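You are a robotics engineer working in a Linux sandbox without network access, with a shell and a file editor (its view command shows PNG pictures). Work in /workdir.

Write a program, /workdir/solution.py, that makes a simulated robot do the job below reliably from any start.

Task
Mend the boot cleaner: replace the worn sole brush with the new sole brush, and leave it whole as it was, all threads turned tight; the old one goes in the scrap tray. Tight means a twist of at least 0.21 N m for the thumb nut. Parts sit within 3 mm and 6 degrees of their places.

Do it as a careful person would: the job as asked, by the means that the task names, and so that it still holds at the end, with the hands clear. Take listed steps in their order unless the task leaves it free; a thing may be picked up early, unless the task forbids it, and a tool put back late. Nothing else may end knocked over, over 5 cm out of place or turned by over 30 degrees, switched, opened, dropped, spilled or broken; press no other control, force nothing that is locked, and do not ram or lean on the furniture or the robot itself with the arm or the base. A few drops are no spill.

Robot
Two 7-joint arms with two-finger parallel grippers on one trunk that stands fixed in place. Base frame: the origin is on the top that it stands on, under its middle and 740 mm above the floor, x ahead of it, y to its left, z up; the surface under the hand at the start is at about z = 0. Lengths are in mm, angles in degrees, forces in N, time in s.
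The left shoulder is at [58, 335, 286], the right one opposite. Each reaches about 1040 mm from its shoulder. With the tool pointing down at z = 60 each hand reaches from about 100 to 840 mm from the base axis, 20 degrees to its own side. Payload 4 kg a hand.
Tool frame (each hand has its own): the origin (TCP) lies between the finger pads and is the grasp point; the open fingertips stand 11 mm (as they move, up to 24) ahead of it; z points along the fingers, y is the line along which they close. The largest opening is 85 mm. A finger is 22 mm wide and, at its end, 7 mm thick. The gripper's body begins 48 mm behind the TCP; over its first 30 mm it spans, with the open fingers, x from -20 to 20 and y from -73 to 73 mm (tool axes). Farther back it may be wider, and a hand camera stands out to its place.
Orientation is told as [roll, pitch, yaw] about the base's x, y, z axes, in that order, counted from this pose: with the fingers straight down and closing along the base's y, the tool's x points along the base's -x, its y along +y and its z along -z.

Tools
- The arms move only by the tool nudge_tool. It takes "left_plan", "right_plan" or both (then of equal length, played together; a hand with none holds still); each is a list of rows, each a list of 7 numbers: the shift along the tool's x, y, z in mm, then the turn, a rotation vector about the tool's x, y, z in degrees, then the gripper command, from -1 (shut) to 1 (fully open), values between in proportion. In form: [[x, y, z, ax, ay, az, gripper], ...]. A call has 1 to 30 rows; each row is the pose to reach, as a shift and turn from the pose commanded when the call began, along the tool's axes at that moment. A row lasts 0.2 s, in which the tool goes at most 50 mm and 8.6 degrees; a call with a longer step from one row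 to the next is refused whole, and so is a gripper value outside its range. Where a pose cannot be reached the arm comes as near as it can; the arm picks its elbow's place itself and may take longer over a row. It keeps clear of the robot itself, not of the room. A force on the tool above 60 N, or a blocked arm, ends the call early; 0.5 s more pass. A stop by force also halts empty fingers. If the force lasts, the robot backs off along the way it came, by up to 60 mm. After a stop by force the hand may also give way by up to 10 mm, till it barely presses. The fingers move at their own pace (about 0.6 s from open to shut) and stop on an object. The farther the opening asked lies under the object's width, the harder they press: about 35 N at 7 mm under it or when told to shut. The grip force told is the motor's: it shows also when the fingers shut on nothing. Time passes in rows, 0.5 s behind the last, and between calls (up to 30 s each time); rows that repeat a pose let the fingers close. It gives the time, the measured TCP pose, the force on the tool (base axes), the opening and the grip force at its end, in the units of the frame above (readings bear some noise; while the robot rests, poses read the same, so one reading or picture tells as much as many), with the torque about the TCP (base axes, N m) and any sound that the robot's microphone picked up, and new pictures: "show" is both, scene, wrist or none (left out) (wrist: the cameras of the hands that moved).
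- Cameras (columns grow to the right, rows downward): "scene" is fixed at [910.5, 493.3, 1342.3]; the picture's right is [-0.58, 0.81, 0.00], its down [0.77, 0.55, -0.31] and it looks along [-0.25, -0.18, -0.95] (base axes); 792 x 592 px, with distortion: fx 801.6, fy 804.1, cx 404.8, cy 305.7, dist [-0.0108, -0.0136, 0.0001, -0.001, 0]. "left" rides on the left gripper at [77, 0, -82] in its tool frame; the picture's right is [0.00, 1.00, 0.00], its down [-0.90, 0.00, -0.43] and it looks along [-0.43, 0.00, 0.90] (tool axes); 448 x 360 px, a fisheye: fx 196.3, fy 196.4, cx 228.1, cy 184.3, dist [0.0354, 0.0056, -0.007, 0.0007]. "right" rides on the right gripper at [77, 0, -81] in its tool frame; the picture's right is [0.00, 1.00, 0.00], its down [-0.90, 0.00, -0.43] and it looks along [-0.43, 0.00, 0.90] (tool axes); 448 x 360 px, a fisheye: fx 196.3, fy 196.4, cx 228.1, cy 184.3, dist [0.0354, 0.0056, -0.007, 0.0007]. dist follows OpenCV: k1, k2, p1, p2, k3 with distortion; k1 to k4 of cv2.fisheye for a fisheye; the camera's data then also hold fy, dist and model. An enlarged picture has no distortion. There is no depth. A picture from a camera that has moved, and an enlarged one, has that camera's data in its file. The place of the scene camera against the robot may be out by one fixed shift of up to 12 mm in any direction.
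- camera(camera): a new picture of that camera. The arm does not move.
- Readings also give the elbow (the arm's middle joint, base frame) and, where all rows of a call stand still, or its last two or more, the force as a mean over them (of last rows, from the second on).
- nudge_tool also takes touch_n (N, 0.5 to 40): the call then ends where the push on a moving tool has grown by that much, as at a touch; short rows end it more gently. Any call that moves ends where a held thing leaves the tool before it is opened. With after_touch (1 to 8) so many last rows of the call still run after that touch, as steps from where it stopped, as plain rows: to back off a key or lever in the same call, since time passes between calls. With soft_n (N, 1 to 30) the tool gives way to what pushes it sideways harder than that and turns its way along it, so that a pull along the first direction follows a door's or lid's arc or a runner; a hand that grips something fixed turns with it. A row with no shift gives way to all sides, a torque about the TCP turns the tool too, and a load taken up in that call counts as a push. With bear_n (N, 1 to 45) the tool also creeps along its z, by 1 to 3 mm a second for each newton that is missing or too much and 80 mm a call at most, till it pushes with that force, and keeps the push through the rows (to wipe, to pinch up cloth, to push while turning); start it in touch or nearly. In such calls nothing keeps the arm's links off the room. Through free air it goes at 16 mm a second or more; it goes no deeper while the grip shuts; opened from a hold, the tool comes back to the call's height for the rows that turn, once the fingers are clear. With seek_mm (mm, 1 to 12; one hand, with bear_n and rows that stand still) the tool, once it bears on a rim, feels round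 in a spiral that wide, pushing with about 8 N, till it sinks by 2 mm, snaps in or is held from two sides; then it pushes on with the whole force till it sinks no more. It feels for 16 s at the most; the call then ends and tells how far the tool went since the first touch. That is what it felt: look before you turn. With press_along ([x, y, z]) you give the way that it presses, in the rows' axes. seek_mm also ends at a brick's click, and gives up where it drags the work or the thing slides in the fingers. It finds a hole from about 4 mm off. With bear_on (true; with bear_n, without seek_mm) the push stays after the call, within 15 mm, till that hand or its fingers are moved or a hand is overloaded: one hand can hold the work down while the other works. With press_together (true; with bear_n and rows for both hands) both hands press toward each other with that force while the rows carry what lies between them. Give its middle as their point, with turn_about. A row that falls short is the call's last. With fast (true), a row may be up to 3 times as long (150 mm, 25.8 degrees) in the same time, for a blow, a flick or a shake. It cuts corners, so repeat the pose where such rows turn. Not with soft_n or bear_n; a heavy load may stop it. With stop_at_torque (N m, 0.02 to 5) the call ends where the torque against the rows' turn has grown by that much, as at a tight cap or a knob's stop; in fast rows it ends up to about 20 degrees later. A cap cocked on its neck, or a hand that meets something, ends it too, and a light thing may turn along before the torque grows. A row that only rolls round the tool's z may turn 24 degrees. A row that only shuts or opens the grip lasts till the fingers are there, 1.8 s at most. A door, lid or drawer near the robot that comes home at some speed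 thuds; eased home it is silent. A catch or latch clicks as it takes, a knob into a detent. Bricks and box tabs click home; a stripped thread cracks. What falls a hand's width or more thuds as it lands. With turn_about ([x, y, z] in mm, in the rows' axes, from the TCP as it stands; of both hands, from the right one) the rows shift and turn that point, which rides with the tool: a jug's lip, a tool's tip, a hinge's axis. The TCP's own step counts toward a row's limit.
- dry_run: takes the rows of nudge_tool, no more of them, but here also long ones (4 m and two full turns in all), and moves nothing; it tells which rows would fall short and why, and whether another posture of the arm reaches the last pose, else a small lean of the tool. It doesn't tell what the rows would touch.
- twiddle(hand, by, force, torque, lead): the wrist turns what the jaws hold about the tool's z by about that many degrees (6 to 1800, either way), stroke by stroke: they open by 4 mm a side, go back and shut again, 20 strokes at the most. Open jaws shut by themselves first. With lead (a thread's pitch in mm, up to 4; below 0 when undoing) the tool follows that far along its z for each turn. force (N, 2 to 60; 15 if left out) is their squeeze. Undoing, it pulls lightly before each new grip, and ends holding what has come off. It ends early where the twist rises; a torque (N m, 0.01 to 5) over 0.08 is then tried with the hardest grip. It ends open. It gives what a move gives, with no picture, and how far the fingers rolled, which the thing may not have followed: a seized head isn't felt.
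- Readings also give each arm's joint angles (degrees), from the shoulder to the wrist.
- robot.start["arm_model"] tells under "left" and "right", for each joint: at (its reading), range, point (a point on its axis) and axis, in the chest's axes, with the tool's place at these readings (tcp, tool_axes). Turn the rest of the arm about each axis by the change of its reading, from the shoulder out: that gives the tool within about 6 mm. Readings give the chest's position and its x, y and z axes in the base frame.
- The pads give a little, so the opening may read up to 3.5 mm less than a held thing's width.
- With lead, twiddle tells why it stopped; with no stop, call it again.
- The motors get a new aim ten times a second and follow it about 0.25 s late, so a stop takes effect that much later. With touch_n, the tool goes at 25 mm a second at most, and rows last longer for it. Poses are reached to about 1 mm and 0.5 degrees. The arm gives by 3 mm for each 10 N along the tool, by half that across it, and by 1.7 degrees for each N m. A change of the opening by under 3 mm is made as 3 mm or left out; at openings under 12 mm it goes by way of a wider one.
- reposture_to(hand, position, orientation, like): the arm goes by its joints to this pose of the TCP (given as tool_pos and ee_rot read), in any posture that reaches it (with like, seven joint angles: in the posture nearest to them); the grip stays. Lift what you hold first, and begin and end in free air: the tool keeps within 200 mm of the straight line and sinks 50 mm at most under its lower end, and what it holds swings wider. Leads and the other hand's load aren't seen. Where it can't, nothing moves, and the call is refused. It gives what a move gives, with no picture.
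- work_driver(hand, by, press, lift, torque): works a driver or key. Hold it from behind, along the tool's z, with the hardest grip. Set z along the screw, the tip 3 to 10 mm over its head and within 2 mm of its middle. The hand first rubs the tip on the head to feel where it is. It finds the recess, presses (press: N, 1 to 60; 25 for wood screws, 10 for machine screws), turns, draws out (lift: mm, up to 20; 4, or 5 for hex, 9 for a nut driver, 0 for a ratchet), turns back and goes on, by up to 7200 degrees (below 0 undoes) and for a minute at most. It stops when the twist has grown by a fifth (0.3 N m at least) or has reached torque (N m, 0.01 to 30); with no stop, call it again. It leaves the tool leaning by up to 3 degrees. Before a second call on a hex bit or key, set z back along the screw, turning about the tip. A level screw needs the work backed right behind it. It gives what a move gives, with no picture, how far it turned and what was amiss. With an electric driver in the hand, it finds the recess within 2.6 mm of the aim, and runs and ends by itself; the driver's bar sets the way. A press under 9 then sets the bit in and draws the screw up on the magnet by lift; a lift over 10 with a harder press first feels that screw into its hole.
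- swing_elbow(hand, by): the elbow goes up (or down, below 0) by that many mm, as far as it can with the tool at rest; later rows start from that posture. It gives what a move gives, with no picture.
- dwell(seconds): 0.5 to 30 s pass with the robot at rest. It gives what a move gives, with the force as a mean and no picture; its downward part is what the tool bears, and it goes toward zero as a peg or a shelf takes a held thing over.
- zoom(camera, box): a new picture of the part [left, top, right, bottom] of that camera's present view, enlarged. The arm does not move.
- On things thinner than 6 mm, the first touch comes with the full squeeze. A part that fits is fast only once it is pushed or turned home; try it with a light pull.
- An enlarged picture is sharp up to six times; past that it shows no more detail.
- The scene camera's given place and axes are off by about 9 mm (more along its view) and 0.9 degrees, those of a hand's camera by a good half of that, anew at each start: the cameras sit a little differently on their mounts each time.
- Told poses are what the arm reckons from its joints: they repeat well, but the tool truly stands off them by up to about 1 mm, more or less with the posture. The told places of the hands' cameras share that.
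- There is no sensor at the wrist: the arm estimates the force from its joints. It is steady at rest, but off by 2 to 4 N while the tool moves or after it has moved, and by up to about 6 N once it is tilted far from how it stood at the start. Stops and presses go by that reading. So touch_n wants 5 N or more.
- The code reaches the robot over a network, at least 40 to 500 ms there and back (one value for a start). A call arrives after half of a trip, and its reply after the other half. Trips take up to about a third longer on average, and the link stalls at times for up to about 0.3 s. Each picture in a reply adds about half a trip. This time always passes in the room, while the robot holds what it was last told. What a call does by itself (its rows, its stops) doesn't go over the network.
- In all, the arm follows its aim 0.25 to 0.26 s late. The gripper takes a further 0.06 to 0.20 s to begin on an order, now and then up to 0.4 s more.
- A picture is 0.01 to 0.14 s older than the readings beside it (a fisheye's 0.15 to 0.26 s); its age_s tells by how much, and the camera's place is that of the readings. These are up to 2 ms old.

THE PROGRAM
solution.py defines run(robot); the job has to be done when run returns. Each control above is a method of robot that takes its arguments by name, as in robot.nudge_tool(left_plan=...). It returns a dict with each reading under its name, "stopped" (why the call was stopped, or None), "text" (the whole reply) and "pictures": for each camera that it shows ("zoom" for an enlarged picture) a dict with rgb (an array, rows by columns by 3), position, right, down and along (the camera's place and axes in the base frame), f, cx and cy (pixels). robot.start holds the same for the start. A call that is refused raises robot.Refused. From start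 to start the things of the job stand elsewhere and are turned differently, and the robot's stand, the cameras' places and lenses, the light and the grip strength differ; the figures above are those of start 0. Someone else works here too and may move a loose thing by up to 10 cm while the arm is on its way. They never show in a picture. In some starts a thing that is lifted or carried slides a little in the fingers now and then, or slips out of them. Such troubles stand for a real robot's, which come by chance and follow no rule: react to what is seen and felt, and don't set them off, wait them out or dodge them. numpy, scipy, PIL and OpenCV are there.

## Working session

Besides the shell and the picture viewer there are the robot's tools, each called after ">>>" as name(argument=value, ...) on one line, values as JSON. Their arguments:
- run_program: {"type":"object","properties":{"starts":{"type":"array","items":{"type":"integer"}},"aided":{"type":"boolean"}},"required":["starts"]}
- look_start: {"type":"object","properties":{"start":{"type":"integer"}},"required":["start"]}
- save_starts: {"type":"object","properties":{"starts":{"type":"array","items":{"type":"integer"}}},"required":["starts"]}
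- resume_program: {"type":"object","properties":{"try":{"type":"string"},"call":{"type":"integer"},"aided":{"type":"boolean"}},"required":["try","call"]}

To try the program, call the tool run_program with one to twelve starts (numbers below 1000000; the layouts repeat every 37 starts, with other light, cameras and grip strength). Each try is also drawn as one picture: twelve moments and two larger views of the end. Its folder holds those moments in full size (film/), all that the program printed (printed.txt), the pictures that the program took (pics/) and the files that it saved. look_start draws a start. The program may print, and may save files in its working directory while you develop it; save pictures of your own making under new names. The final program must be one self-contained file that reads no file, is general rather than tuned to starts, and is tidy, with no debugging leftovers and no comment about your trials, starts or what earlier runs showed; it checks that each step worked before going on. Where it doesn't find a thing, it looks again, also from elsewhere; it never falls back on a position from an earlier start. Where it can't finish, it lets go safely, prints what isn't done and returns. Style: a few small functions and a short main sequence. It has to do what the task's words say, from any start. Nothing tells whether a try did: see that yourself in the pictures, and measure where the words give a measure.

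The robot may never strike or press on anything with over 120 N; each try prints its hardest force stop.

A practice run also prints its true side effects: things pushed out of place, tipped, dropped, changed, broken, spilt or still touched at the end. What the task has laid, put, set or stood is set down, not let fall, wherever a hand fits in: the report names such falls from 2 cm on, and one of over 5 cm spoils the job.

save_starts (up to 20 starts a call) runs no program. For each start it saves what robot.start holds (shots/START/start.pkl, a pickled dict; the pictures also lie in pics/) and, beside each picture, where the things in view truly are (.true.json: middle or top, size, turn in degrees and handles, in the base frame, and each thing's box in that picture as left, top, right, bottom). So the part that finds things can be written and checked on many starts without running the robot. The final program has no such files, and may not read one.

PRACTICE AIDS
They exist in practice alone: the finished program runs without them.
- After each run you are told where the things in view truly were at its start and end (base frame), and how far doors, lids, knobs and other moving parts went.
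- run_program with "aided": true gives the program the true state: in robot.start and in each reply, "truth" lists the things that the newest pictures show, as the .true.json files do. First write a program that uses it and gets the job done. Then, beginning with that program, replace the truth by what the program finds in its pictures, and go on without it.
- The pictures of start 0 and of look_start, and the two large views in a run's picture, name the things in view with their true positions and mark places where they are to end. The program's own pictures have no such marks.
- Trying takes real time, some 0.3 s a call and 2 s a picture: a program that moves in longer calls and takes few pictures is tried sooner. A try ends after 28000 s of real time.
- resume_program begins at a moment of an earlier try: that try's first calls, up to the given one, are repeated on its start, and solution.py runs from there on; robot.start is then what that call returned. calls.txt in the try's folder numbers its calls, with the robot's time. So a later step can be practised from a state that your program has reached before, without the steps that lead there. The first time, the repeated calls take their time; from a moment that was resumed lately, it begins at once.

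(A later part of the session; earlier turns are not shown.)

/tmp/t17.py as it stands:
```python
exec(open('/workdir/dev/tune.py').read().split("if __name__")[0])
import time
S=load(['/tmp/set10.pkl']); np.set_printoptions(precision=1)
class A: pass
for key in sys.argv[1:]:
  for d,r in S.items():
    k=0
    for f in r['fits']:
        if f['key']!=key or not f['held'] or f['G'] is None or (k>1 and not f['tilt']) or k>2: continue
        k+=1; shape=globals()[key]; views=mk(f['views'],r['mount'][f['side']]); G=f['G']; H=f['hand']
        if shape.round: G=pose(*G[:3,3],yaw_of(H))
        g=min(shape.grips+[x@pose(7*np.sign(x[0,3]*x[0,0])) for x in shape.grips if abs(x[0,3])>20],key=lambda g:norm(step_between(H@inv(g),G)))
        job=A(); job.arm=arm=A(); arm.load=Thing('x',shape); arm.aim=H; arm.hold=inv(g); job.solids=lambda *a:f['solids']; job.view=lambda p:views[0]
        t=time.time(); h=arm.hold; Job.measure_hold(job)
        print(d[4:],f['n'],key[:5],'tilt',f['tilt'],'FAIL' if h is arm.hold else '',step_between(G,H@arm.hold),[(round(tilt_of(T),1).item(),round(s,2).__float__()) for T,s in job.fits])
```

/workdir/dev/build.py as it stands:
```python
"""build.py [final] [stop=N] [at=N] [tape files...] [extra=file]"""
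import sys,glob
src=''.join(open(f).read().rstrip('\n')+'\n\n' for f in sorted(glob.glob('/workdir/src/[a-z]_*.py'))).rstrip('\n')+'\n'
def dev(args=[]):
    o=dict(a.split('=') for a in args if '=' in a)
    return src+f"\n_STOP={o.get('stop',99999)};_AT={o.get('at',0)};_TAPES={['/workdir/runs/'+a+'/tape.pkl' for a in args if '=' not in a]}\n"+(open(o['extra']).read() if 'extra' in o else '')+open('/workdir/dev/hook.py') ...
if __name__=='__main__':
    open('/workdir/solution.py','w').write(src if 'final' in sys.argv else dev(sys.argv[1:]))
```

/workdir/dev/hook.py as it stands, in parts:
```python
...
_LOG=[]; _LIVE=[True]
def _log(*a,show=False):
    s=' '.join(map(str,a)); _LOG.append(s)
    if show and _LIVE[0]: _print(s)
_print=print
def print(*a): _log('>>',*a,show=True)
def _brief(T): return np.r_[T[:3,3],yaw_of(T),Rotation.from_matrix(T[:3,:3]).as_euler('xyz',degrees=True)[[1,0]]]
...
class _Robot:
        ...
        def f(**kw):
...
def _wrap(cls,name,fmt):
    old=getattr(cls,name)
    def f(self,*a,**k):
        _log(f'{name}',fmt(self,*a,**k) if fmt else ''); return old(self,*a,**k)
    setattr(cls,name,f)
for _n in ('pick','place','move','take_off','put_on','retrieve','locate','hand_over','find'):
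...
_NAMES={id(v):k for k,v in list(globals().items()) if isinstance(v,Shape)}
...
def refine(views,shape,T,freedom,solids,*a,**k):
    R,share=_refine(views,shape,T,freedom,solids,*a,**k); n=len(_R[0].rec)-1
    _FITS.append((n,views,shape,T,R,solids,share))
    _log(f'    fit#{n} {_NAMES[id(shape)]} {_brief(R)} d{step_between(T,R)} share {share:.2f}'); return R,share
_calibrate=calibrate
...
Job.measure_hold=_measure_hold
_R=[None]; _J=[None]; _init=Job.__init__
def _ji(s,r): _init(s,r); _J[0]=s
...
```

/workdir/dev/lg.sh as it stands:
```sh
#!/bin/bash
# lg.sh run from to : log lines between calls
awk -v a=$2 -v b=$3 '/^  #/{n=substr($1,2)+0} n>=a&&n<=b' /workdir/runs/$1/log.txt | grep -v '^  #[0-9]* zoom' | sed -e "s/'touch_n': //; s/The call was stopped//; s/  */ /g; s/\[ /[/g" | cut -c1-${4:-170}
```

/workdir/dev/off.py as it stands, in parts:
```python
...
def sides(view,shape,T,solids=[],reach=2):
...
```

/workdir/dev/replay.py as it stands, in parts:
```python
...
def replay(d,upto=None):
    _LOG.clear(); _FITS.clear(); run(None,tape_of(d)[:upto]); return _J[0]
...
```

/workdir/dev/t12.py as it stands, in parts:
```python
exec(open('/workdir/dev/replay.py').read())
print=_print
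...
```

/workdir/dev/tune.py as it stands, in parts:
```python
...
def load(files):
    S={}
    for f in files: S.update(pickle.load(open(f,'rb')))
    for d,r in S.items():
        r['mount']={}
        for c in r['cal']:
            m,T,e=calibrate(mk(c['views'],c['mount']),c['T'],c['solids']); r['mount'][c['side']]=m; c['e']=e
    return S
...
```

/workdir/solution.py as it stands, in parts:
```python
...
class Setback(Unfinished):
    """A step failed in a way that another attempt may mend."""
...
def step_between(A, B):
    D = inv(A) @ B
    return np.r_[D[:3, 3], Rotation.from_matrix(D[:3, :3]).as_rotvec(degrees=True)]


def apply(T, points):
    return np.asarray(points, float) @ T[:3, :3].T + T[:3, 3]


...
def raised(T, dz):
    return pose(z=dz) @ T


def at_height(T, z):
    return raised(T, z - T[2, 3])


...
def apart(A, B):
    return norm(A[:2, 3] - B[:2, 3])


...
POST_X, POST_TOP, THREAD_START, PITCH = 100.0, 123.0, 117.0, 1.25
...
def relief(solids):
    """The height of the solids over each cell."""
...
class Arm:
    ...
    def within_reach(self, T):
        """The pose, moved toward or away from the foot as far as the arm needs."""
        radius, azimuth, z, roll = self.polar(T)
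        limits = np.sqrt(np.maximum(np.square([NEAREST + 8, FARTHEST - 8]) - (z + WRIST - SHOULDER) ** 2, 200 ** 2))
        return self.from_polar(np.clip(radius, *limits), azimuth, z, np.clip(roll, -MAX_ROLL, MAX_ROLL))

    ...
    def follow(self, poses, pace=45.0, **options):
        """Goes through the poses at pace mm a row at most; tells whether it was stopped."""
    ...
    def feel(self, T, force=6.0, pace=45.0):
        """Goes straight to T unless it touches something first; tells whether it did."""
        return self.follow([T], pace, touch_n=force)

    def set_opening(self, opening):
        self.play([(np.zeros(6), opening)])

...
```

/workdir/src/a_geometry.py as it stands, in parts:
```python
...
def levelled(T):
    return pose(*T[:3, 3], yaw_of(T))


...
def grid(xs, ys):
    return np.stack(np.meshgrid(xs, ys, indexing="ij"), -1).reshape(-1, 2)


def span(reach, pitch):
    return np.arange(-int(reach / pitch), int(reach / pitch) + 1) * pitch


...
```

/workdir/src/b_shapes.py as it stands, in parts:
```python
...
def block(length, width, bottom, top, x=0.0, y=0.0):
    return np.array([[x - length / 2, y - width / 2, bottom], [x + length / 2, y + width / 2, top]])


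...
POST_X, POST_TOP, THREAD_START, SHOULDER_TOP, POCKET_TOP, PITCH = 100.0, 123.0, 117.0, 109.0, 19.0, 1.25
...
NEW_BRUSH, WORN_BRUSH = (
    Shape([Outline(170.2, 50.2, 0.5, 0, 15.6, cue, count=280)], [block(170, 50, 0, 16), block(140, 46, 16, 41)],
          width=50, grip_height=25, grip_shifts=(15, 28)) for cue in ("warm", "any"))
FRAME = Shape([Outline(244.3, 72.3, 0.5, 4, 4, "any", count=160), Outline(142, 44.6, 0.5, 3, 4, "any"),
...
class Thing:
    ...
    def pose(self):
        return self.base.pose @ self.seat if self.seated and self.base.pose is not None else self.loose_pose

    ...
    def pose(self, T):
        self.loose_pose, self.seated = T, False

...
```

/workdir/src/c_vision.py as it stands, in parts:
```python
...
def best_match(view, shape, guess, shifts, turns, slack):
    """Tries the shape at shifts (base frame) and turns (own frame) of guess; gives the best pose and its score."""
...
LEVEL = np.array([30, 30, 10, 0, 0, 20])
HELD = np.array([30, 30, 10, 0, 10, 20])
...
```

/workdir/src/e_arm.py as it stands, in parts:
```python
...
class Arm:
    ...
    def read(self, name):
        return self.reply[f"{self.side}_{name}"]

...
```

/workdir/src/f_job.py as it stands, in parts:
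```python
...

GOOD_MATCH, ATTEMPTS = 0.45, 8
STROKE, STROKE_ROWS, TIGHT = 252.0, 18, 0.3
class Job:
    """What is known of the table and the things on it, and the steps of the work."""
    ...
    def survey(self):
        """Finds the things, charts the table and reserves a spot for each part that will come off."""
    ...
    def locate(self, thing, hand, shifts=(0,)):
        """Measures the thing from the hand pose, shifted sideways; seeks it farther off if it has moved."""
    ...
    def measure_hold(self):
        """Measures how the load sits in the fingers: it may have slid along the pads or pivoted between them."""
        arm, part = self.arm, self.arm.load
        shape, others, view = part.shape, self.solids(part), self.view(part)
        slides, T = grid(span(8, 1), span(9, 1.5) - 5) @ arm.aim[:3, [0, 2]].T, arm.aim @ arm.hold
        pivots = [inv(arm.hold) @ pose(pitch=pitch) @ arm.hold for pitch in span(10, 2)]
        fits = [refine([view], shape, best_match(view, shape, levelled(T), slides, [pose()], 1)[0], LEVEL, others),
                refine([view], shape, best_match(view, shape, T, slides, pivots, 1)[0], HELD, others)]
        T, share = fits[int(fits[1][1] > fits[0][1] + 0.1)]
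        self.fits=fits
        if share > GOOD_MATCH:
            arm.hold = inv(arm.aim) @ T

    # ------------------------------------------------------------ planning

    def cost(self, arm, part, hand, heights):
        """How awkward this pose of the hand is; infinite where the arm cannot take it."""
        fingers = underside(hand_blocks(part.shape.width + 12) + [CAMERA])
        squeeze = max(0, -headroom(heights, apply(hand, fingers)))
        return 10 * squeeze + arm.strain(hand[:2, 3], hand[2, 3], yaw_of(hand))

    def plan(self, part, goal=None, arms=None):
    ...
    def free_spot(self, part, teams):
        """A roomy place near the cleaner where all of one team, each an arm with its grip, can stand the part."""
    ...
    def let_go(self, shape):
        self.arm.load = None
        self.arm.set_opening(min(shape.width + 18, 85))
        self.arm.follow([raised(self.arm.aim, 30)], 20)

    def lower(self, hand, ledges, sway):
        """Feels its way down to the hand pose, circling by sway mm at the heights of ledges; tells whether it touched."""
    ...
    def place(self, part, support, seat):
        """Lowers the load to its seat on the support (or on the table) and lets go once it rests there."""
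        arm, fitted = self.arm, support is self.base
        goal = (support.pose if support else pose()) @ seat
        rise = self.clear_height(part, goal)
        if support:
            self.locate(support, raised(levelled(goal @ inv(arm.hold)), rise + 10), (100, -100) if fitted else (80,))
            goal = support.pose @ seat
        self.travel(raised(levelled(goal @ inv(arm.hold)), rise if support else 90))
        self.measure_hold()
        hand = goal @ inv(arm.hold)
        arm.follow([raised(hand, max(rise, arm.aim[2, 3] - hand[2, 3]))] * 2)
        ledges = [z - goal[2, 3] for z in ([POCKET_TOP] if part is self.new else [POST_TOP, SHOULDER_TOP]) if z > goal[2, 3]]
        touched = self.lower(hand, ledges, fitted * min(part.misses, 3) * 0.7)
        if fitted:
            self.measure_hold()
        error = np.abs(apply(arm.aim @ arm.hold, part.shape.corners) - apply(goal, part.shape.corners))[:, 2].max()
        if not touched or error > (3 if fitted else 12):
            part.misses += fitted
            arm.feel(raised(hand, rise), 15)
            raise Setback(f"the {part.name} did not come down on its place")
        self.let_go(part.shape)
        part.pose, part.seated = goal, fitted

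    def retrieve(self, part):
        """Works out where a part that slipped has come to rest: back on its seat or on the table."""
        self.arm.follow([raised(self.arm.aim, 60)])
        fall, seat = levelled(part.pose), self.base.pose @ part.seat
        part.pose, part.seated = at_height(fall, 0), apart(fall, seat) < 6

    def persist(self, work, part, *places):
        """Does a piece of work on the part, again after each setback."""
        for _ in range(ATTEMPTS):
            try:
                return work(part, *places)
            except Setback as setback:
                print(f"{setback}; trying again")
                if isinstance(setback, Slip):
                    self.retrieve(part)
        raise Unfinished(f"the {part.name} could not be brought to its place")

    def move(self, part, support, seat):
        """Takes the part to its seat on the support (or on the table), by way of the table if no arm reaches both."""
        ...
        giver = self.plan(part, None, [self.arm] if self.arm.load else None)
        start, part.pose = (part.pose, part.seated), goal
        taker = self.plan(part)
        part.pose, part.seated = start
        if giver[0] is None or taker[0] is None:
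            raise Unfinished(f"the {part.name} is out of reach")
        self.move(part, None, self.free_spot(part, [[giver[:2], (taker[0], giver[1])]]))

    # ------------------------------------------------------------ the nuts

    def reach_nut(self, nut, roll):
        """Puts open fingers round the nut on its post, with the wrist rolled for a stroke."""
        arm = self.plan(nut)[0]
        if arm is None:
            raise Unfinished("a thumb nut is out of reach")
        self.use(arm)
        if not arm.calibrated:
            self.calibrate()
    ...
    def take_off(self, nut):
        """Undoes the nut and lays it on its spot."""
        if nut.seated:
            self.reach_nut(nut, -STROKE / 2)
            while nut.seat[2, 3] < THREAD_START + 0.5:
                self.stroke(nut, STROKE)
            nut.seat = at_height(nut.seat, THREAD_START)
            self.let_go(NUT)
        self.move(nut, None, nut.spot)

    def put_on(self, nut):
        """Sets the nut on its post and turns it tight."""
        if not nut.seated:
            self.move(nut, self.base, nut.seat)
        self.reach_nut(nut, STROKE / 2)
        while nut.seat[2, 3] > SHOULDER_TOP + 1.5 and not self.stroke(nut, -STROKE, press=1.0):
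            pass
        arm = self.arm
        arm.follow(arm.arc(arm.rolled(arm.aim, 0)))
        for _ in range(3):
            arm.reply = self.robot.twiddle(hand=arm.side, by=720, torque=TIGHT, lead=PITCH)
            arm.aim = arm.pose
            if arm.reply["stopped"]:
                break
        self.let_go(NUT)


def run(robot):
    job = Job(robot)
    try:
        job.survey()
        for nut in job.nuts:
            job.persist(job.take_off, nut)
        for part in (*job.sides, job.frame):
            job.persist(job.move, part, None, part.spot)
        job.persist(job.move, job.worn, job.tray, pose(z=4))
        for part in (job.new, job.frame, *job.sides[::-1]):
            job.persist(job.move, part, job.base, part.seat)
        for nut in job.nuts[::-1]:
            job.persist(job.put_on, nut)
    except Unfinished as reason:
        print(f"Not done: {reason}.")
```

View /tmp/m.png

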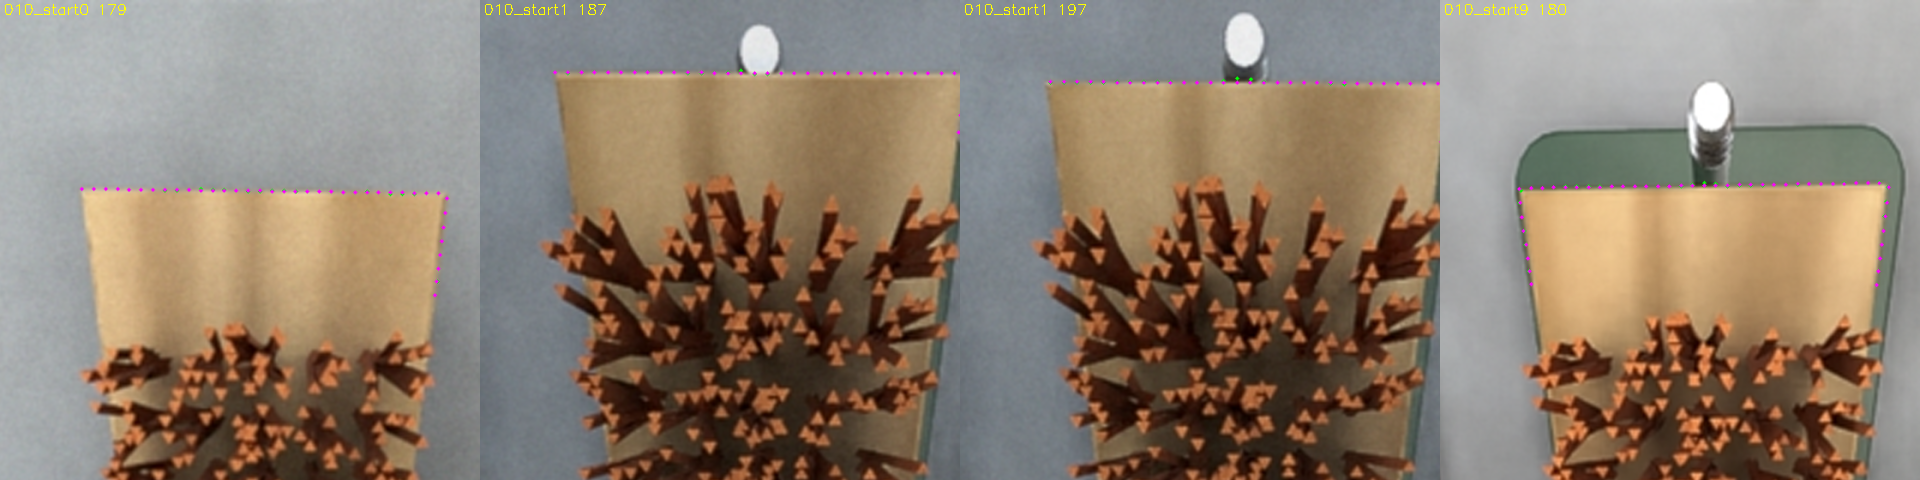

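```bash
cd /workdir; python3 - <<'E'
s=open('src/f_job.py').read()
a=s.index('        slides, T = grid(span(8, 1)');b=s.index('    # ------------------------------------------------------------ planning')
s=s[:a]+'''        slides = grid(span(8, 1), span(9, 1.5) - 5) @ arm.aim[:3, [0, 2]].T
        pivots = [inv(arm.hold) @ pose(pitch=pitch) @ arm.hold for pitch in span(10, 2)]
        guesses = [(part.pose, LEVEL), (best_match(view, shape, levelled(part.pose), slides, [pose()], 1)[0], LEVEL),
                   (best_match(view, shape, part.pose, slides, pivots, 1)[0], HELD)]
        needed = GOOD_MATCH
        self.fits=[]
        for guess, freedom in guesses:
            T, share = refine([view], shape, guess, freedom, others)
            self.fits.append((T,share))
            if share > needed:
                arm.hold, needed = inv(arm.aim) @ T, share + 0.1

'''+s[b:]
open('src/f_job.py','w').write(s)
s=open('src/b_shapes.py').read()
s=s.replace('cue, count=280)], [block(170, 50, 0, 16), block(140, 46, 16, 41)]','cue, count=320)], [block(170, 50, 0, 16), block(130, 46, 16, 41)]').replace('grip_shifts=(15, 28)','grip_shifts=(15, 26)')
open('src/b_shapes.py','w').write(s)
E
sed -i "s/arm.hold=inv(g);/arm.hold=inv(g); arm.load.pose=H@arm.hold;/; s/x@pose(7\*/x@pose(9*/" /tmp/t17.py; python3 /tmp/t17.py NEW_BRUSH  WORN_BRUSH; python3 /tmp/t17.py FRAME SIDE_BRUSH NUT | grep -v "tilt 0  \[[- ]*[01]\.[0-9 ] *[- ][012]\.[0-9 ] *[- ][01]\."
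```

```text
start2 193 NEW_B tilt 0  [-1.  -0.5  1.   0.1  0.3 -0.1] [(0.3, 1.0), (0.0, 1.0), (0.3, 1.0)]
start0 179 NEW_B tilt 0  [-1.4 -1.6 -0.1  0.1  0.1 -0. ] [(0.1, 1.0), (0.0, 0.76), (1.9, 1.0)]
start0 200 NEW_B tilt 0  [ 0.2  0.7  1.4  0.1 -0.   0.9] [(0.1, 0.98), (0.0, 0.98), (0.2, 0.78)]
start1 187 NEW_B tilt 0  [-0.3 -2.   0.1 -0.   0.   0.3] [(0.1, 0.31), (0.0, 0.98), (15.6, 0.0)]
start1 197 NEW_B tilt 1  [-1.2 -1.6 -0.3 -0.1  0.1  0.2] [(0.1, 0.98), (0.0, 0.77), (16.8, 0.0)]
start9 171 NEW_B tilt 0  [ 1.3 -0.3 -0.5 -0.2 -0.2 -1.2] [(0.3, 0.98), (0.0, 0.98), (0.8, 0.98)]
start9 180 NEW_B tilt 1  [ 1.   0.4  0.2  0.1  0.2 -1. ] [(0.2, 0.98), (0.0, 0.98), (1.3, 0.98)]
start9 189 NEW_B tilt 1  [ 1.2  0.2  1.2 -0.3  0.3 -1.1] [(0.4, 0.97), (0.0, 0.97), (1.0, 0.97)]
start2 163 WORN_ tilt 4  [ 0.5 -0.4 -1.3 -0.  -0.   0.4] [(0.2, 0.43), (0.0, 1.0), (2.7, 1.0)]
start0 151 WORN_ tilt 0  [-0.6  0.2  1.2 -0.1 -0.   1.7] [(0.1, 1.0), (0.0, 1.0), (5.2, 0.98)]
start1 153 WORN_ tilt 1  [  7.2   3.5 -11.6   0.4   7.7   2.8] [(0.4, 0.0), (0.0, 0.46), (7.8, 0.63)]
start9 152 WORN_ tilt 0  [ 0.4  0.2  4.3  0.   0.  -0.3] [(0.0, 0.77), (0.0, 0.98), (3.7, 0.98)]
start2 229 FRAME tilt 1  [-0.5 -0.1  0.9 -0.3  0.  -0.3] [(0.3, 0.94), (0.0, 0.94), (0.3, 0.95)]
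start0 254 FRAME tilt 5  [ 0.2  0.6 11.5  0.2 -4.9  0.8] [(0.2, 0.37), (0.0, 0.41), (4.9, 0.99)]
start1 224 FRAME tilt 5  [-1.7 -1.3 12.   0.1  5.2 -0.4] [(0.5, 0.42), (0.0, 0.45), (5.2, 0.99)]
start9 245 FRAME tilt 1  [ 0.6 -0.5  3.6 -0.1  1.8 -0.8] [(0.1, 0.66), (0.0, 0.64), (1.8, 0.92)]
start2 115 SIDE_ tilt 3  [-2.7 -0.2  2.2  0.3  2.3 -0.4] [(0.3, 0.47), (0.0, 0.56), (2.4, 0.76)]
```

```bash
cd /workdir; python3 - <<'E'
s=open('src/f_job.py').read()
def sub(old,new):
    global s
    assert old in s, old
    s=s.replace(old,new)
def between(a,b,new):
    global s
    i=s.index(a); j=s.index(b,i) if b else len(s)
    s=s[:i]+new+s[j:]
sub("        self.fits=[]\n","")
sub("            self.fits.append((T,share))\n","")
between("        self.measure_hold()\n        hand = goal","    def retrieve",'''        if part is not self.worn:
            self.measure_hold()
        hand = goal @ inv(arm.hold)
        arm.follow([raised(hand, max(rise, arm.aim[2, 3] - hand[2, 3]))] * 2)
        ledges = [z - goal[2, 3] for z in ([POCKET_TOP] if part is self.new else [POST_TOP, SHOULDER_TOP]) if z > goal[2, 3]]
        touched = self.lower(hand, ledges, fitted * min(part.misses, 3) * 0.7)
        error = arm.aim[2, 3] - hand[2, 3]
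        if fitted and error < SEATED:
            self.measure_hold()
            error = np.abs(apply(arm.aim @ arm.hold, part.shape.corners) - apply(goal, part.shape.corners))[:, 2].max()
        if not touched or error > (SEATED if fitted else 15 if support else 8):
            part.misses += 1
            if not support:
                self.table.bare &= relief([(goal, box) for box in part.shape.blocks]) == 0
            arm.feel(raised(hand, max(rise, error + 20)), 15)
            raise Setback(f"the {part.name} did not come down on its place")
        self.let_go(part.shape)
        part.pose, part.seated, part.misses = goal, fitted, 0

''')
sub("GOOD_MATCH, ATTEMPTS = 0.45, 8","GOOD_MATCH, SEATED, ATTEMPTS = 0.45, 2.5, 8")
sub('''    # ------------------------------------------------------------ the nuts
''','''    def lay_down(self, part):
        """Stands the part on its spot, or on a new one if that has turned out to be taken."""
        if part.misses and self.arm.load:
            part.spot = self.free_spot(part, [[(self.arm, inv(self.arm.hold))]])
        self.move(part, None, part.spot)

    def discard(self, part):
        self.move(part, self.tray, pose(z=4))
        self.locate(self.tray, raised(self.arm.aim, 120))
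        if apart(part.pose, self.tray.pose) > 25:
            part.pose = at_height(part.pose, 0)
            raise Setback(f"the {part.name} is not in the scrap tray")

    def put_in(self, part):
        self.move(part, self.base, part.seat)

    def withdraw(self):
        """Sets down what the hand still holds and takes the hand clear."""
        arm = self.arm
        if arm and arm.load:
            part, part.misses = arm.load, 1
            try:
                self.lay_down(part)
            except Unfinished:
                arm.load = None
                arm.feel(at_height(arm.aim, 0))
                self.let_go(part.shape)
        if arm:
            arm.set_opening(max(arm.opening, arm.read("opening") + 8))
            arm.feel(arm.within_reach(at_height(arm.aim, max(arm.aim[2, 3], 250))), 15)

    # ------------------------------------------------------------ the nuts
''')
sub("        self.move(nut, None, nut.spot)\n","        self.lay_down(nut)\n")
sub("            self.move(nut, self.base, nut.seat)\n","            self.put_in(nut)\n")
sub("def persist(self, work, part, *places):","def persist(self, work, part):")
sub("return work(part, *places)","return work(part)")
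between("def run(robot)",None,'''def run(robot):
    job = Job(robot)
    steps = [*((job.take_off, nut) for nut in job.nuts),
             *((job.lay_down, part) for part in (*job.sides, job.frame)),
             (job.discard, job.worn),
             *((job.put_in, part) for part in (job.new, job.frame, *job.sides[::-1])),
             *((job.put_on, nut) for nut in job.nuts[::-1])]
    try:
        job.survey()
        while steps:
            job.persist(*steps[0])
            steps.pop(0)
        print("The boot cleaner is mended.")
    except (Unfinished, robot.Refused) as reason:
        left = ", ".join(f"{work.__name__.replace('_', ' ')} the {part.name}" for work, part in steps)
        print(f"Stopped: {reason}. Not done: {left}.")
    try:
        job.withdraw()
    except (Unfinished, robot.Refused) as reason:
        print(f"The hand may not be clear: {reason}.")
''')
open('src/f_job.py','w').write(s)
s=open('dev/hook.py').read()
sub("_R=[None];","""_lo=Job.lower
def _lower(s,hand,ledges,sway):
    r=_lo(s,hand,ledges,sway); _log('    lowered',s.arm.load.name,r,'sway',sway,'off',step_between(hand,s.arm.aim),step_between(hand,s.arm.pose)); return r
Job.lower=_lower
_R=[None];""")
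sub("""    setattr(cls,name,f)""","""    f.__name__=name; setattr(cls,name,f)""")
sub("""_log(f'    fit#{n} {_NAMES[id(shape)]} {_brief(R)} d{step_between(T,R)} share {share:.2f}')""","""_log(f'    fit#{n} {_NAMES[id(shape)]} {_brief(R)} share {share:.2f}')""")
open('dev/hook.py','w').write(s)
E
python3 dev/build.py; python3 -m pyflakes solution.py 2>/dev/null | head; python3 -c "import solution"; cat > /tmp/fake.py <<'E'
exec(open('/workdir/dev/replay.py').read())
replay('010_start0',30); _print('\n'.join(l[:150] for l in _LOG[-6:]))
E
python3 /tmp/fake.py
```

```text
  #3 r 11  t12.2 p[ 390.  -329.7  660.2] r[   0.1   39.9 -179.9] F[-1.7 -0.6  0.6] Tz-0.04 o85.3/0.1 q3,7 15,-11 
  #4 l 16  t15.8 p[467.  262.4 400.4] r[  0.1   0.1 -74.5] F[ 2.9 -0.1 -0.1] Tz-0.08 o85.3/0.0 q3,7 0,-115 
  #5 camera {'camera': 'left'}
  #6 l 21  t21.0 p[466.7 262.5 399.5] r[ -0.2  -0.1 170.8] F[1.3 0.8 0.4] Tz0.05 o85.3/0.1 q3,7 -15,-4 
TAPE MISMATCH 7 nudge_tool camera
calls 6 time 21.0 cpu 3
```

>>> run_program(starts=[0,37,2,18], aided=true)

```text
start 0: the program ran to its end; ended at 216 s after 78 calls; force stops 0; side effects: none; picture: runs/011_start0/film.png
truly, at the start (base frame, mm): boot cleaner base middle [478.0, 276.0, 62.0], turned 166.0 degrees; keeper frame middle [478.0, 276.0, 42.0], turned 166.0 degrees; new sole brush middle [220.0, 238.0, 20.0], turned 136.0 degrees; side brush middle [564.0, 254.0, 71.0], turned 166.0 degrees; side brush middle [393.0, 297.0, 71.0], turned -14.0 degrees; thumb nut middle [575.0, 251.0, 117.0], turned 166.0 degrees; thumb nut middle [381.0, 300.0, 117.0], turned 166.0 degrees; worn sole brush middle [478.0, 276.0, 34.0], turned 166.0 degrees; scrap top [780.0, 275.0, 4.0], turned 180.0 degrees; leaflet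 middle [459.0, -228.0, 133.0], turned 165.0 degrees
truly, at the end (base frame, mm): boot cleaner base middle [532.0, 287.0, 62.0], turned 176.0 degrees; keeper frame middle [532.0, 287.0, 42.0], turned 176.0 degrees; new sole brush middle [220.0, 238.0, 20.0], turned 136.0 degrees; side brush middle [619.0, 280.0, 72.0], turned 177.0 degrees; side brush middle [444.0, 293.0, 71.0], turned -4.0 degrees; thumb nut middle [632.0, 280.0, 123.0], turned 87.0 degrees; thumb nut middle [432.0, 294.0, 117.0], turned 176.0 degrees; worn sole brush middle [532.0, 287.0, 34.0], turned 176.0 degrees; scrap top [782.0, 277.0, 4.0], turned 180.0 degrees; scrap tray middle [782.0, 277.0, 15.0], turned 180.0 degrees
>> the left arm did not get where it was sent; trying again
>> the left arm did not get where it was sent; trying again
>> the left arm did not get where it was sent; trying again
>> the left arm did not get where it was sent; trying again
>> the left arm did not get where it was sent; trying again
>> the left arm did not get where it was sent; trying again
>> the left arm did not get where it was sent; trying again
>> the left arm did not get where it was sent; trying again
>> Stopped: the thumb nut could not be brought to its place. Not done: take off the thumb nut, take off the thumb nut, lay down the side brush, lay down the side brush, lay down the keeper frame, discard the worn sole brush, put in the new sole brush, put in the keeper frame, put in the side brush, put in the side brush, put on the thumb nut, put on the thumb nut.
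calls 78 time 215.8 cpu 15

start 37: the program ran to its end; ended at 227 s after 79 calls; force stops 0; side effects: none; picture: runs/011_start37/film.png
truly, at the start (base frame, mm): boot cleaner base middle [478.0, 276.0, 62.0], turned 166.0 degrees; keeper frame middle [478.0, 276.0, 42.0], turned 166.0 degrees; new sole brush middle [220.0, 238.0, 20.0], turned 137.0 degrees; side brush middle [564.0, 254.0, 71.0], turned 166.0 degrees; side brush middle [393.0, 297.0, 71.0], turned -14.0 degrees; thumb nut middle [575.0, 251.0, 117.0], turned 166.0 degrees; thumb nut middle [381.0, 300.0, 117.0], turned 166.0 degrees; worn sole brush middle [478.0, 276.0, 34.0], turned 166.0 degrees; scrap top [780.0, 275.0, 4.0], turned 180.0 degrees; leaflet middle [459.0, -227.0, 133.0], turned 165.0 degrees
truly, at the end (base frame, mm): boot cleaner base middle [477.0, 274.0, 62.0], turned 165.0 degrees; keeper frame middle [477.0, 274.0, 42.0], turned 165.0 degrees; new sole brush middle [220.0, 238.0, 20.0], turned 137.0 degrees; side brush middle [562.0, 251.0, 72.0], turned 165.0 degrees; side brush middle [392.0, 297.0, 71.0], turned -15.0 degrees; thumb nut middle [574.0, 248.0, 124.0], turned 22.0 degrees; thumb nut middle [381.0, 300.0, 117.0], turned 165.0 degrees; worn sole brush middle [477.0, 274.0, 34.0], turned 165.0 degrees; scrap top [780.0, 275.0, 4.0], turned 180.0 degrees; scrap tray middle [780.0, 275.0, 15.0], turned 180.0 degrees
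>> the left arm did not get where it was sent; trying again
>> the left arm did not get where it was sent; trying again
>> the left arm did not get where it was sent; trying again
>> the left arm did not get where it was sent; trying again
>> the left arm did not get where it was sent; trying again
>> the left arm did not get where it was sent; trying again
>> the left arm did not get where it was sent; trying again
>> the left arm did not get where it was sent; trying again
>> Stopped: the thumb nut could not be brought to its place. Not done: take off the thumb nut, take off the thumb nut, lay down the side brush, lay down the side brush, lay down the keeper frame, discard the worn sole brush, put in the new sole brush, put in the keeper frame, put in the side brush, put in the side brush, put on the thumb nut, put on the thumb nut.
calls 79 time 227.3 cpu 15

start 2: the program ran to its end; ended at 240 s after 81 calls; force stops 0; side effects: none; picture: runs/011_start2/film.png
truly, at the start (base frame, mm): boot cleaner base middle [544.0, 64.0, 62.0], turned -150.0 degrees; keeper frame middle [544.0, 64.0, 42.0], turned -150.0 degrees; new sole brush middle [278.0, 220.0, 20.0], turned 176.0 degrees; side brush middle [620.0, 108.0, 71.0], turned -150.0 degrees; side brush middle [467.0, 20.0, 71.0], turned 30.0 degrees; thumb nut middle [631.0, 114.0, 117.0], turned -150.0 degrees; thumb nut middle [457.0, 14.0, 117.0], turned -150.0 degrees; worn sole brush middle [544.0, 64.0, 34.0], turned -150.0 degrees; scrap top [780.0, 275.0, 4.0], turned 180.0 degrees; leaflet middle [350.0, -246.0, 133.0], turned 166.0 degrees
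truly, at the end (base frame, mm): boot cleaner base middle [544.0, 64.0, 62.0], turned -150.0 degrees; keeper frame middle [544.0, 64.0, 42.0], turned -150.0 degrees; new sole brush middle [278.0, 220.0, 20.0], turned 176.0 degrees; side brush middle [620.0, 109.0, 72.0], turned -150.0 degrees; side brush middle [467.0, 20.0, 71.0], turned 30.0 degrees; thumb nut middle [630.0, 114.0, 124.0], turned 68.0 degrees; thumb nut middle [457.0, 14.0, 117.0], turned -150.0 degrees; worn sole brush middle [544.0, 64.0, 34.0], turned -150.0 degrees; scrap top [780.0, 275.0, 4.0], turned 180.0 degrees; scrap tray middle [780.0, 275.0, 15.0], turned 180.0 degrees
>> the left arm did not get where it was sent; trying again
>> the left arm did not get where it was sent; trying again
>> the left arm did not get where it was sent; trying again
>> the left arm did not get where it was sent; trying again
>> the left arm did not get where it was sent; trying again
>> the left arm did not get where it was sent; trying again
>> the left arm did not get where it was sent; trying again
>> the left arm did not get where it was sent; trying again
>> Stopped: the thumb nut could not be brought to its place. Not done: take off the thumb nut, take off the thumb nut, lay down the side brush, lay down the side brush, lay down the keeper frame, discard the worn sole brush, put in the new sole brush, put in the keeper frame, put in the side brush, put in the side brush, put on the thumb nut, put on the thumb nut.
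calls 81 time 240.1 cpu 16

start 18: the program ran to its end; ended at 223 s after 80 calls; force stops 0; side effects: none; picture: runs/011_start18/film.png
truly, at the start (base frame, mm): boot cleaner base middle [204.0, 8.0, 62.0], turned 84.0 degrees; keeper frame middle [204.0, 8.0, 42.0], turned 84.0 degrees; new sole brush middle [249.0, 213.0, 20.0], turned 176.0 degrees; side brush middle [195.0, -79.0, 71.0], turned 84.0 degrees; side brush middle [213.0, 96.0, 71.0], turned -96.0 degrees; thumb nut middle [194.0, -91.0, 117.0], turned 84.0 degrees; thumb nut middle [214.0, 108.0, 117.0], turned 84.0 degrees; worn sole brush middle [204.0, 8.0, 34.0], turned 84.0 degrees; scrap top [225.0, -330.0, 4.0], turned 90.0 degrees; scrap tray middle [225.0, -330.0, 15.0], turned 90.0 degrees
truly, at the end (base frame, mm): boot cleaner base middle [204.0, 8.0, 62.0], turned 84.0 degrees; keeper frame middle [204.0, 8.0, 42.0], turned 84.0 degrees; new sole brush middle [249.0, 213.0, 20.0], turned 176.0 degrees; side brush middle [195.0, -80.0, 71.0], turned 84.0 degrees; side brush middle [214.0, 95.0, 72.0], turned -96.0 degrees; thumb nut middle [194.0, -91.0, 117.0], turned 84.0 degrees; thumb nut middle [215.0, 108.0, 124.0], turned -59.0 degrees; worn sole brush middle [204.0, 8.0, 34.0], turned 84.0 degrees; scrap top [225.0, -330.0, 4.0], turned 90.0 degrees
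>> the right arm did not get where it was sent; trying again
>> the right arm did not get where it was sent; trying again
>> the right arm did not get where it was sent; trying again
>> the right arm did not get where it was sent; trying again
>> the right arm did not get where it was sent; trying again
>> the right arm did not get where it was sent; trying again
>> the right arm did not get where it was sent; trying again
>> the right arm did not get where it was sent; trying again
>> Stopped: the thumb nut could not be brought to its place. Not done: take off the thumb nut, take off the thumb nut, lay down the side brush, lay down the side brush, lay down the keeper frame, discard the worn sole brush, put in the new sole brush, put in the keeper frame, put in the side brush, put in the side brush, put on the thumb nut, put on the thumb nut.
calls 80 time 222.7 cpu 15
```

```bash
cd /workdir; ls; ls runs | tail -20; wc -l src/*; dev/lg.sh 011_start0 40 78 220
```

```text
__pycache__
dev
pics
runs
shots
solution.py
src
start0
009_start13
009_start14
009_start17
009_start18
009_start2
009_start22
009_start4
009_start7
009_start8
009_start9
010_start0
010_start1
010_start18
010_start2
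010_start37
010_start9
011_start0
011_start18
011_start2
011_start37
   96 src/a_geometry.py
  100 src/b_shapes.py
  170 src/c_vision.py
   76 src/d_table.py
  140 src/e_arm.py
  430 src/f_job.py
 1012 total
 #40 l 21 t111.8 p[572.6 249.2 162.7] r[0. 0.5 44.9] F[0.6 1.1 0.2] Tz0.0 o44.3/0.0 q3,7 2,128 
 #41 l 2 t113.0 p[572.5 249.2 162.5] r[0. 0.5 44.9] F[0.6 1.1 0.1] Tz-0.01 o44.3/0.1 q3,7 2,128 
 #42 l 1 {6.0} t114.8 p[572.7 249.4 136.4] r[0.1 0.5 44.9] F[0.7 0.3 0.6] Tz0.07 o44.3/0.1 q3,7 2,128 
 #43 l 19 t120.0 p[573.9 251.4 136.9] r[0.1 -0.1 -63. ] F[2.8 3.2 1. ] Tz-0.09 o30.0/35.1 q3,7 66,-88 
>> the left arm did not get where it was sent; trying again
take_off thumb nut
locate base
 #44 l 21 t125.0 p[572.1 247. 209.9] r[0.3 -0.3 170.6] F[1.7 0.6 0.3] Tz-0.13 o43.7/0.1 q3,7 39,19 
 #45 l 2 t126.1 p[572.1 246.9 209.8] r[0.3 -0.3 170.6] F[1.7 0.6 0.2] Tz-0.13 o43.7/0.1 q3,7 39,19 
 fit#46 BASE [475.9 271.2 0. -13.9 0. 0. ] share 0.95
 #47 l 21 t131.5 p[571.9 248.1 161.8] r[0.3 0.6 44.6] F[1. 0.9 -0.1] Tz-0.02 o43.7/0.1 q3,7 6,130 
 #48 l 2 t132.7 p[571.9 248.1 161.7] r[0.3 0.6 44.6] F[0.9 1. -0.1] Tz-0.03 o43.7/0.1 q3,7 6,130 
 #49 l 1 {6.0} t134.5 p[571.6 247.7 135.6] r[0.4 0.6 44.6] F[1.3 0. 0.4] Tz-0.05 o43.7/0.1 q3,7 6,130 
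 #50 l 19 t139.9 p[573.1 250.3 136.7] r[0.1 0. -63.4] F[4.8 3. 0.4] Tz-0.02 o29.2/34.9 q3,7 70,-86 
>> the left arm did not get where it was sent; trying again
take_off thumb nut
locate base
 #51 l 21 t144.9 p[571.3 245.8 209.5] r[0.3 -0.7 170.8] F[1.6 0.9 -0.6] Tz-0.07 o44.1/0.1 q3,7 43,21 
 #52 l 2 t146.0 p[571.3 245.7 209.3] r[0.3 -0.7 170.8] F[1.6 0.9 -0.6] Tz-0.07 o44.1/0.0 q3,7 43,21 
 fit#53 BASE [476. 271.2 0. -13.9 0. 0. ] share 0.93
 #54 l 21 t151.4 p[572.7 248.8 162.2] r[-0.1 0.5 44.7] F[0.9 0.6 0.4] Tz0.01 o44.1/0.0 q3,7 9,132 
 #55 l 2 t152.5 p[572.7 248.8 162. ] r[0. 0.5 44.8] F[0.9 0.6 0.4] Tz0.0 o44.1/0.1 q3,7 9,132 
 #56 l 1 {6.0} t154.3 p[571.5 248. 135.7] r[0. 0.5 44.8] F[0.4 1.2 -0.5] Tz0.01 o44.1/0.1 q3,7 10,133 
 #57 l 19 t159.6 p[573.7 250.4 137.4] r[-0.2 0. -63.3] F[3.3 3.4 -0.3] Tz-0.09 o29.6/35.0 q3,7 72,-84 
>> the left arm did not get where it was sent; trying again
take_off thumb nut
 #58 l 21 t162.5 p[556.7 293.6 288.3] r[-0.2 -0.3 -125.3] F[0.4 0.8 0.1] Tz-0.14 o18.1/0.0 q3,7 65,-32 ['stopped in row 11 (left hand): the held thing left the tool; the commanded pose is now the measured one']
>> the left arm did not get where it was sent; trying again
take_off thumb nut
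locate base
 #59 l 15 t166.3 p[572.5 247.8 209.1] r[0.2 0. 170.9] F[0.9 0.3 -1. ] Tz0.03 o44.1/0.0 q3,7 46,22 
 #60 l swing_elbow {'by': 200} t168.6 p[572.6 247.8 209.3] r[0.2 0. 171. ] F[1. 0.2 0.7] Tz-0.07 o44.1/0.1 q3,7 6,3 ['left hand out of reach, approached as far as the arm can: row 1']
 fit#61 BASE [481.8 278. 0. -13.9 0. 0. ] share 0.00
 #62 l 9 t171.6 p[475. 272.5 270. ] r[-0.1 -0.1 171.9] F[1. 0.7 -0.2] Tz-0.07 o44.1/0.2 q3,7 7,2 
 #63 camera {'camera': 'left'}
 #64 l 11 t175.0 p[633. 262.7 209.3] r[-0.1 -0.1 170.9] F[0.9 0.2 0.1] Tz0.01 o44.1/0.0 q3,7 6,5 
 fit#65 BASE [529.9 283.6 0. -3.2 0. 0. ] share 0.90
 #66 l 21 t180.4 p[629.3 279.3 161.9] r[0. -0.3 48.8] F[0.7 0. -0.4] Tz-0.05 o44.1/0.0 q3,7 -24,114 
 #67 l 2 t181.6 p[629.4 279.3 162. ] r[0. -0.3 48.8] F[0.8 0. -0.3] Tz-0.05 o44.1/0.1 q3,7 -24,114 
 #68 l 1 {6.0} t183.4 p[629.3 279.1 136.2] r[0. -0.3 48.8] F[0.9 0.1 0.3] Tz0.05 o44.1/0.1 q3,7 -23,113 
 #69 l 19 t188.7 p[630.6 280.8 137.2] r[0.2 0.3 -59.2] F[3.6 1.8 -0.6] Tz-0.09 o29.2/35.0 q3,7 41,-104 
>> the left arm did not get where it was sent; trying again
take_off thumb nut
locate base
 #70 l 21 t193.7 p[628. 277.5 209.2] r[0.2 0. 174.9] F[1.2 0.6 -0.2] Tz-0.17 o44.1/0.1 q3,7 12,6 
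 #71 l 2 t194.9 p[628. 277.5 209.1] r[0.2 -0.1 175. ] F[1.2 0.5 -0.1] Tz-0.17 o44.1/0.0 q3,7 12,6 
 fit#72 BASE [530.3 283.2 0. -3.3 0. 0. ] share 0.92
 #73 l 21 t200.3 p[628.9 278.5 162. ] r[-0.2 0.2 48.9] F[0.9 -0.3 -0.1] Tz-0.03 o44.1/0.0 q3,7 -18,117 
 #74 l 2 t201.5 p[628.9 278.4 162. ] r[-0.2 0.2 48.9] F[0.9 -0.3 -0.2] Tz-0.02 o44.1/0.1 q3,7 -18,117 
 #75 l 1 {6.0} t203.3 p[629.5 278.3 135.8] r[-0.1 0.2 48.9] F[0.7 -0.1 0.4] Tz0.04 o44.1/0.0 q3,7 -18,116 
 #76 l 19 t208.8 p[630.4 281. 136.6] r[0.4 -0.2 -59.1] F[5.1 3.2 0.3] Tz-0.09 o29.6/35.0 q3,7 46,-101 
>> the left arm did not get where it was sent; trying again
>> Stopped: the thumb nut could not be brought to its place. Not done: take off the thumb nut, take off the thumb nut, lay down the side brush, lay down the side brush, lay down the keeper frame, discard the worn sole br
 #77 l 1 t210.4 p[630.4 281. 136.7] r[0.4 -0.2 -59.1] F[1.8 0.7 0.3] Tz-0.07 o37.6/0.1 q3,7 46,-101 
 #78 l 3 {15} t215.8 p[630.3 279.1 250.8] r[-0.6 -0.3 -59. ] F[0.9 0.8 0.3] Tz-0.09 o37.6/0.1 q3,7 48,-106 
calls 78 time 215.8 cpu 15
```

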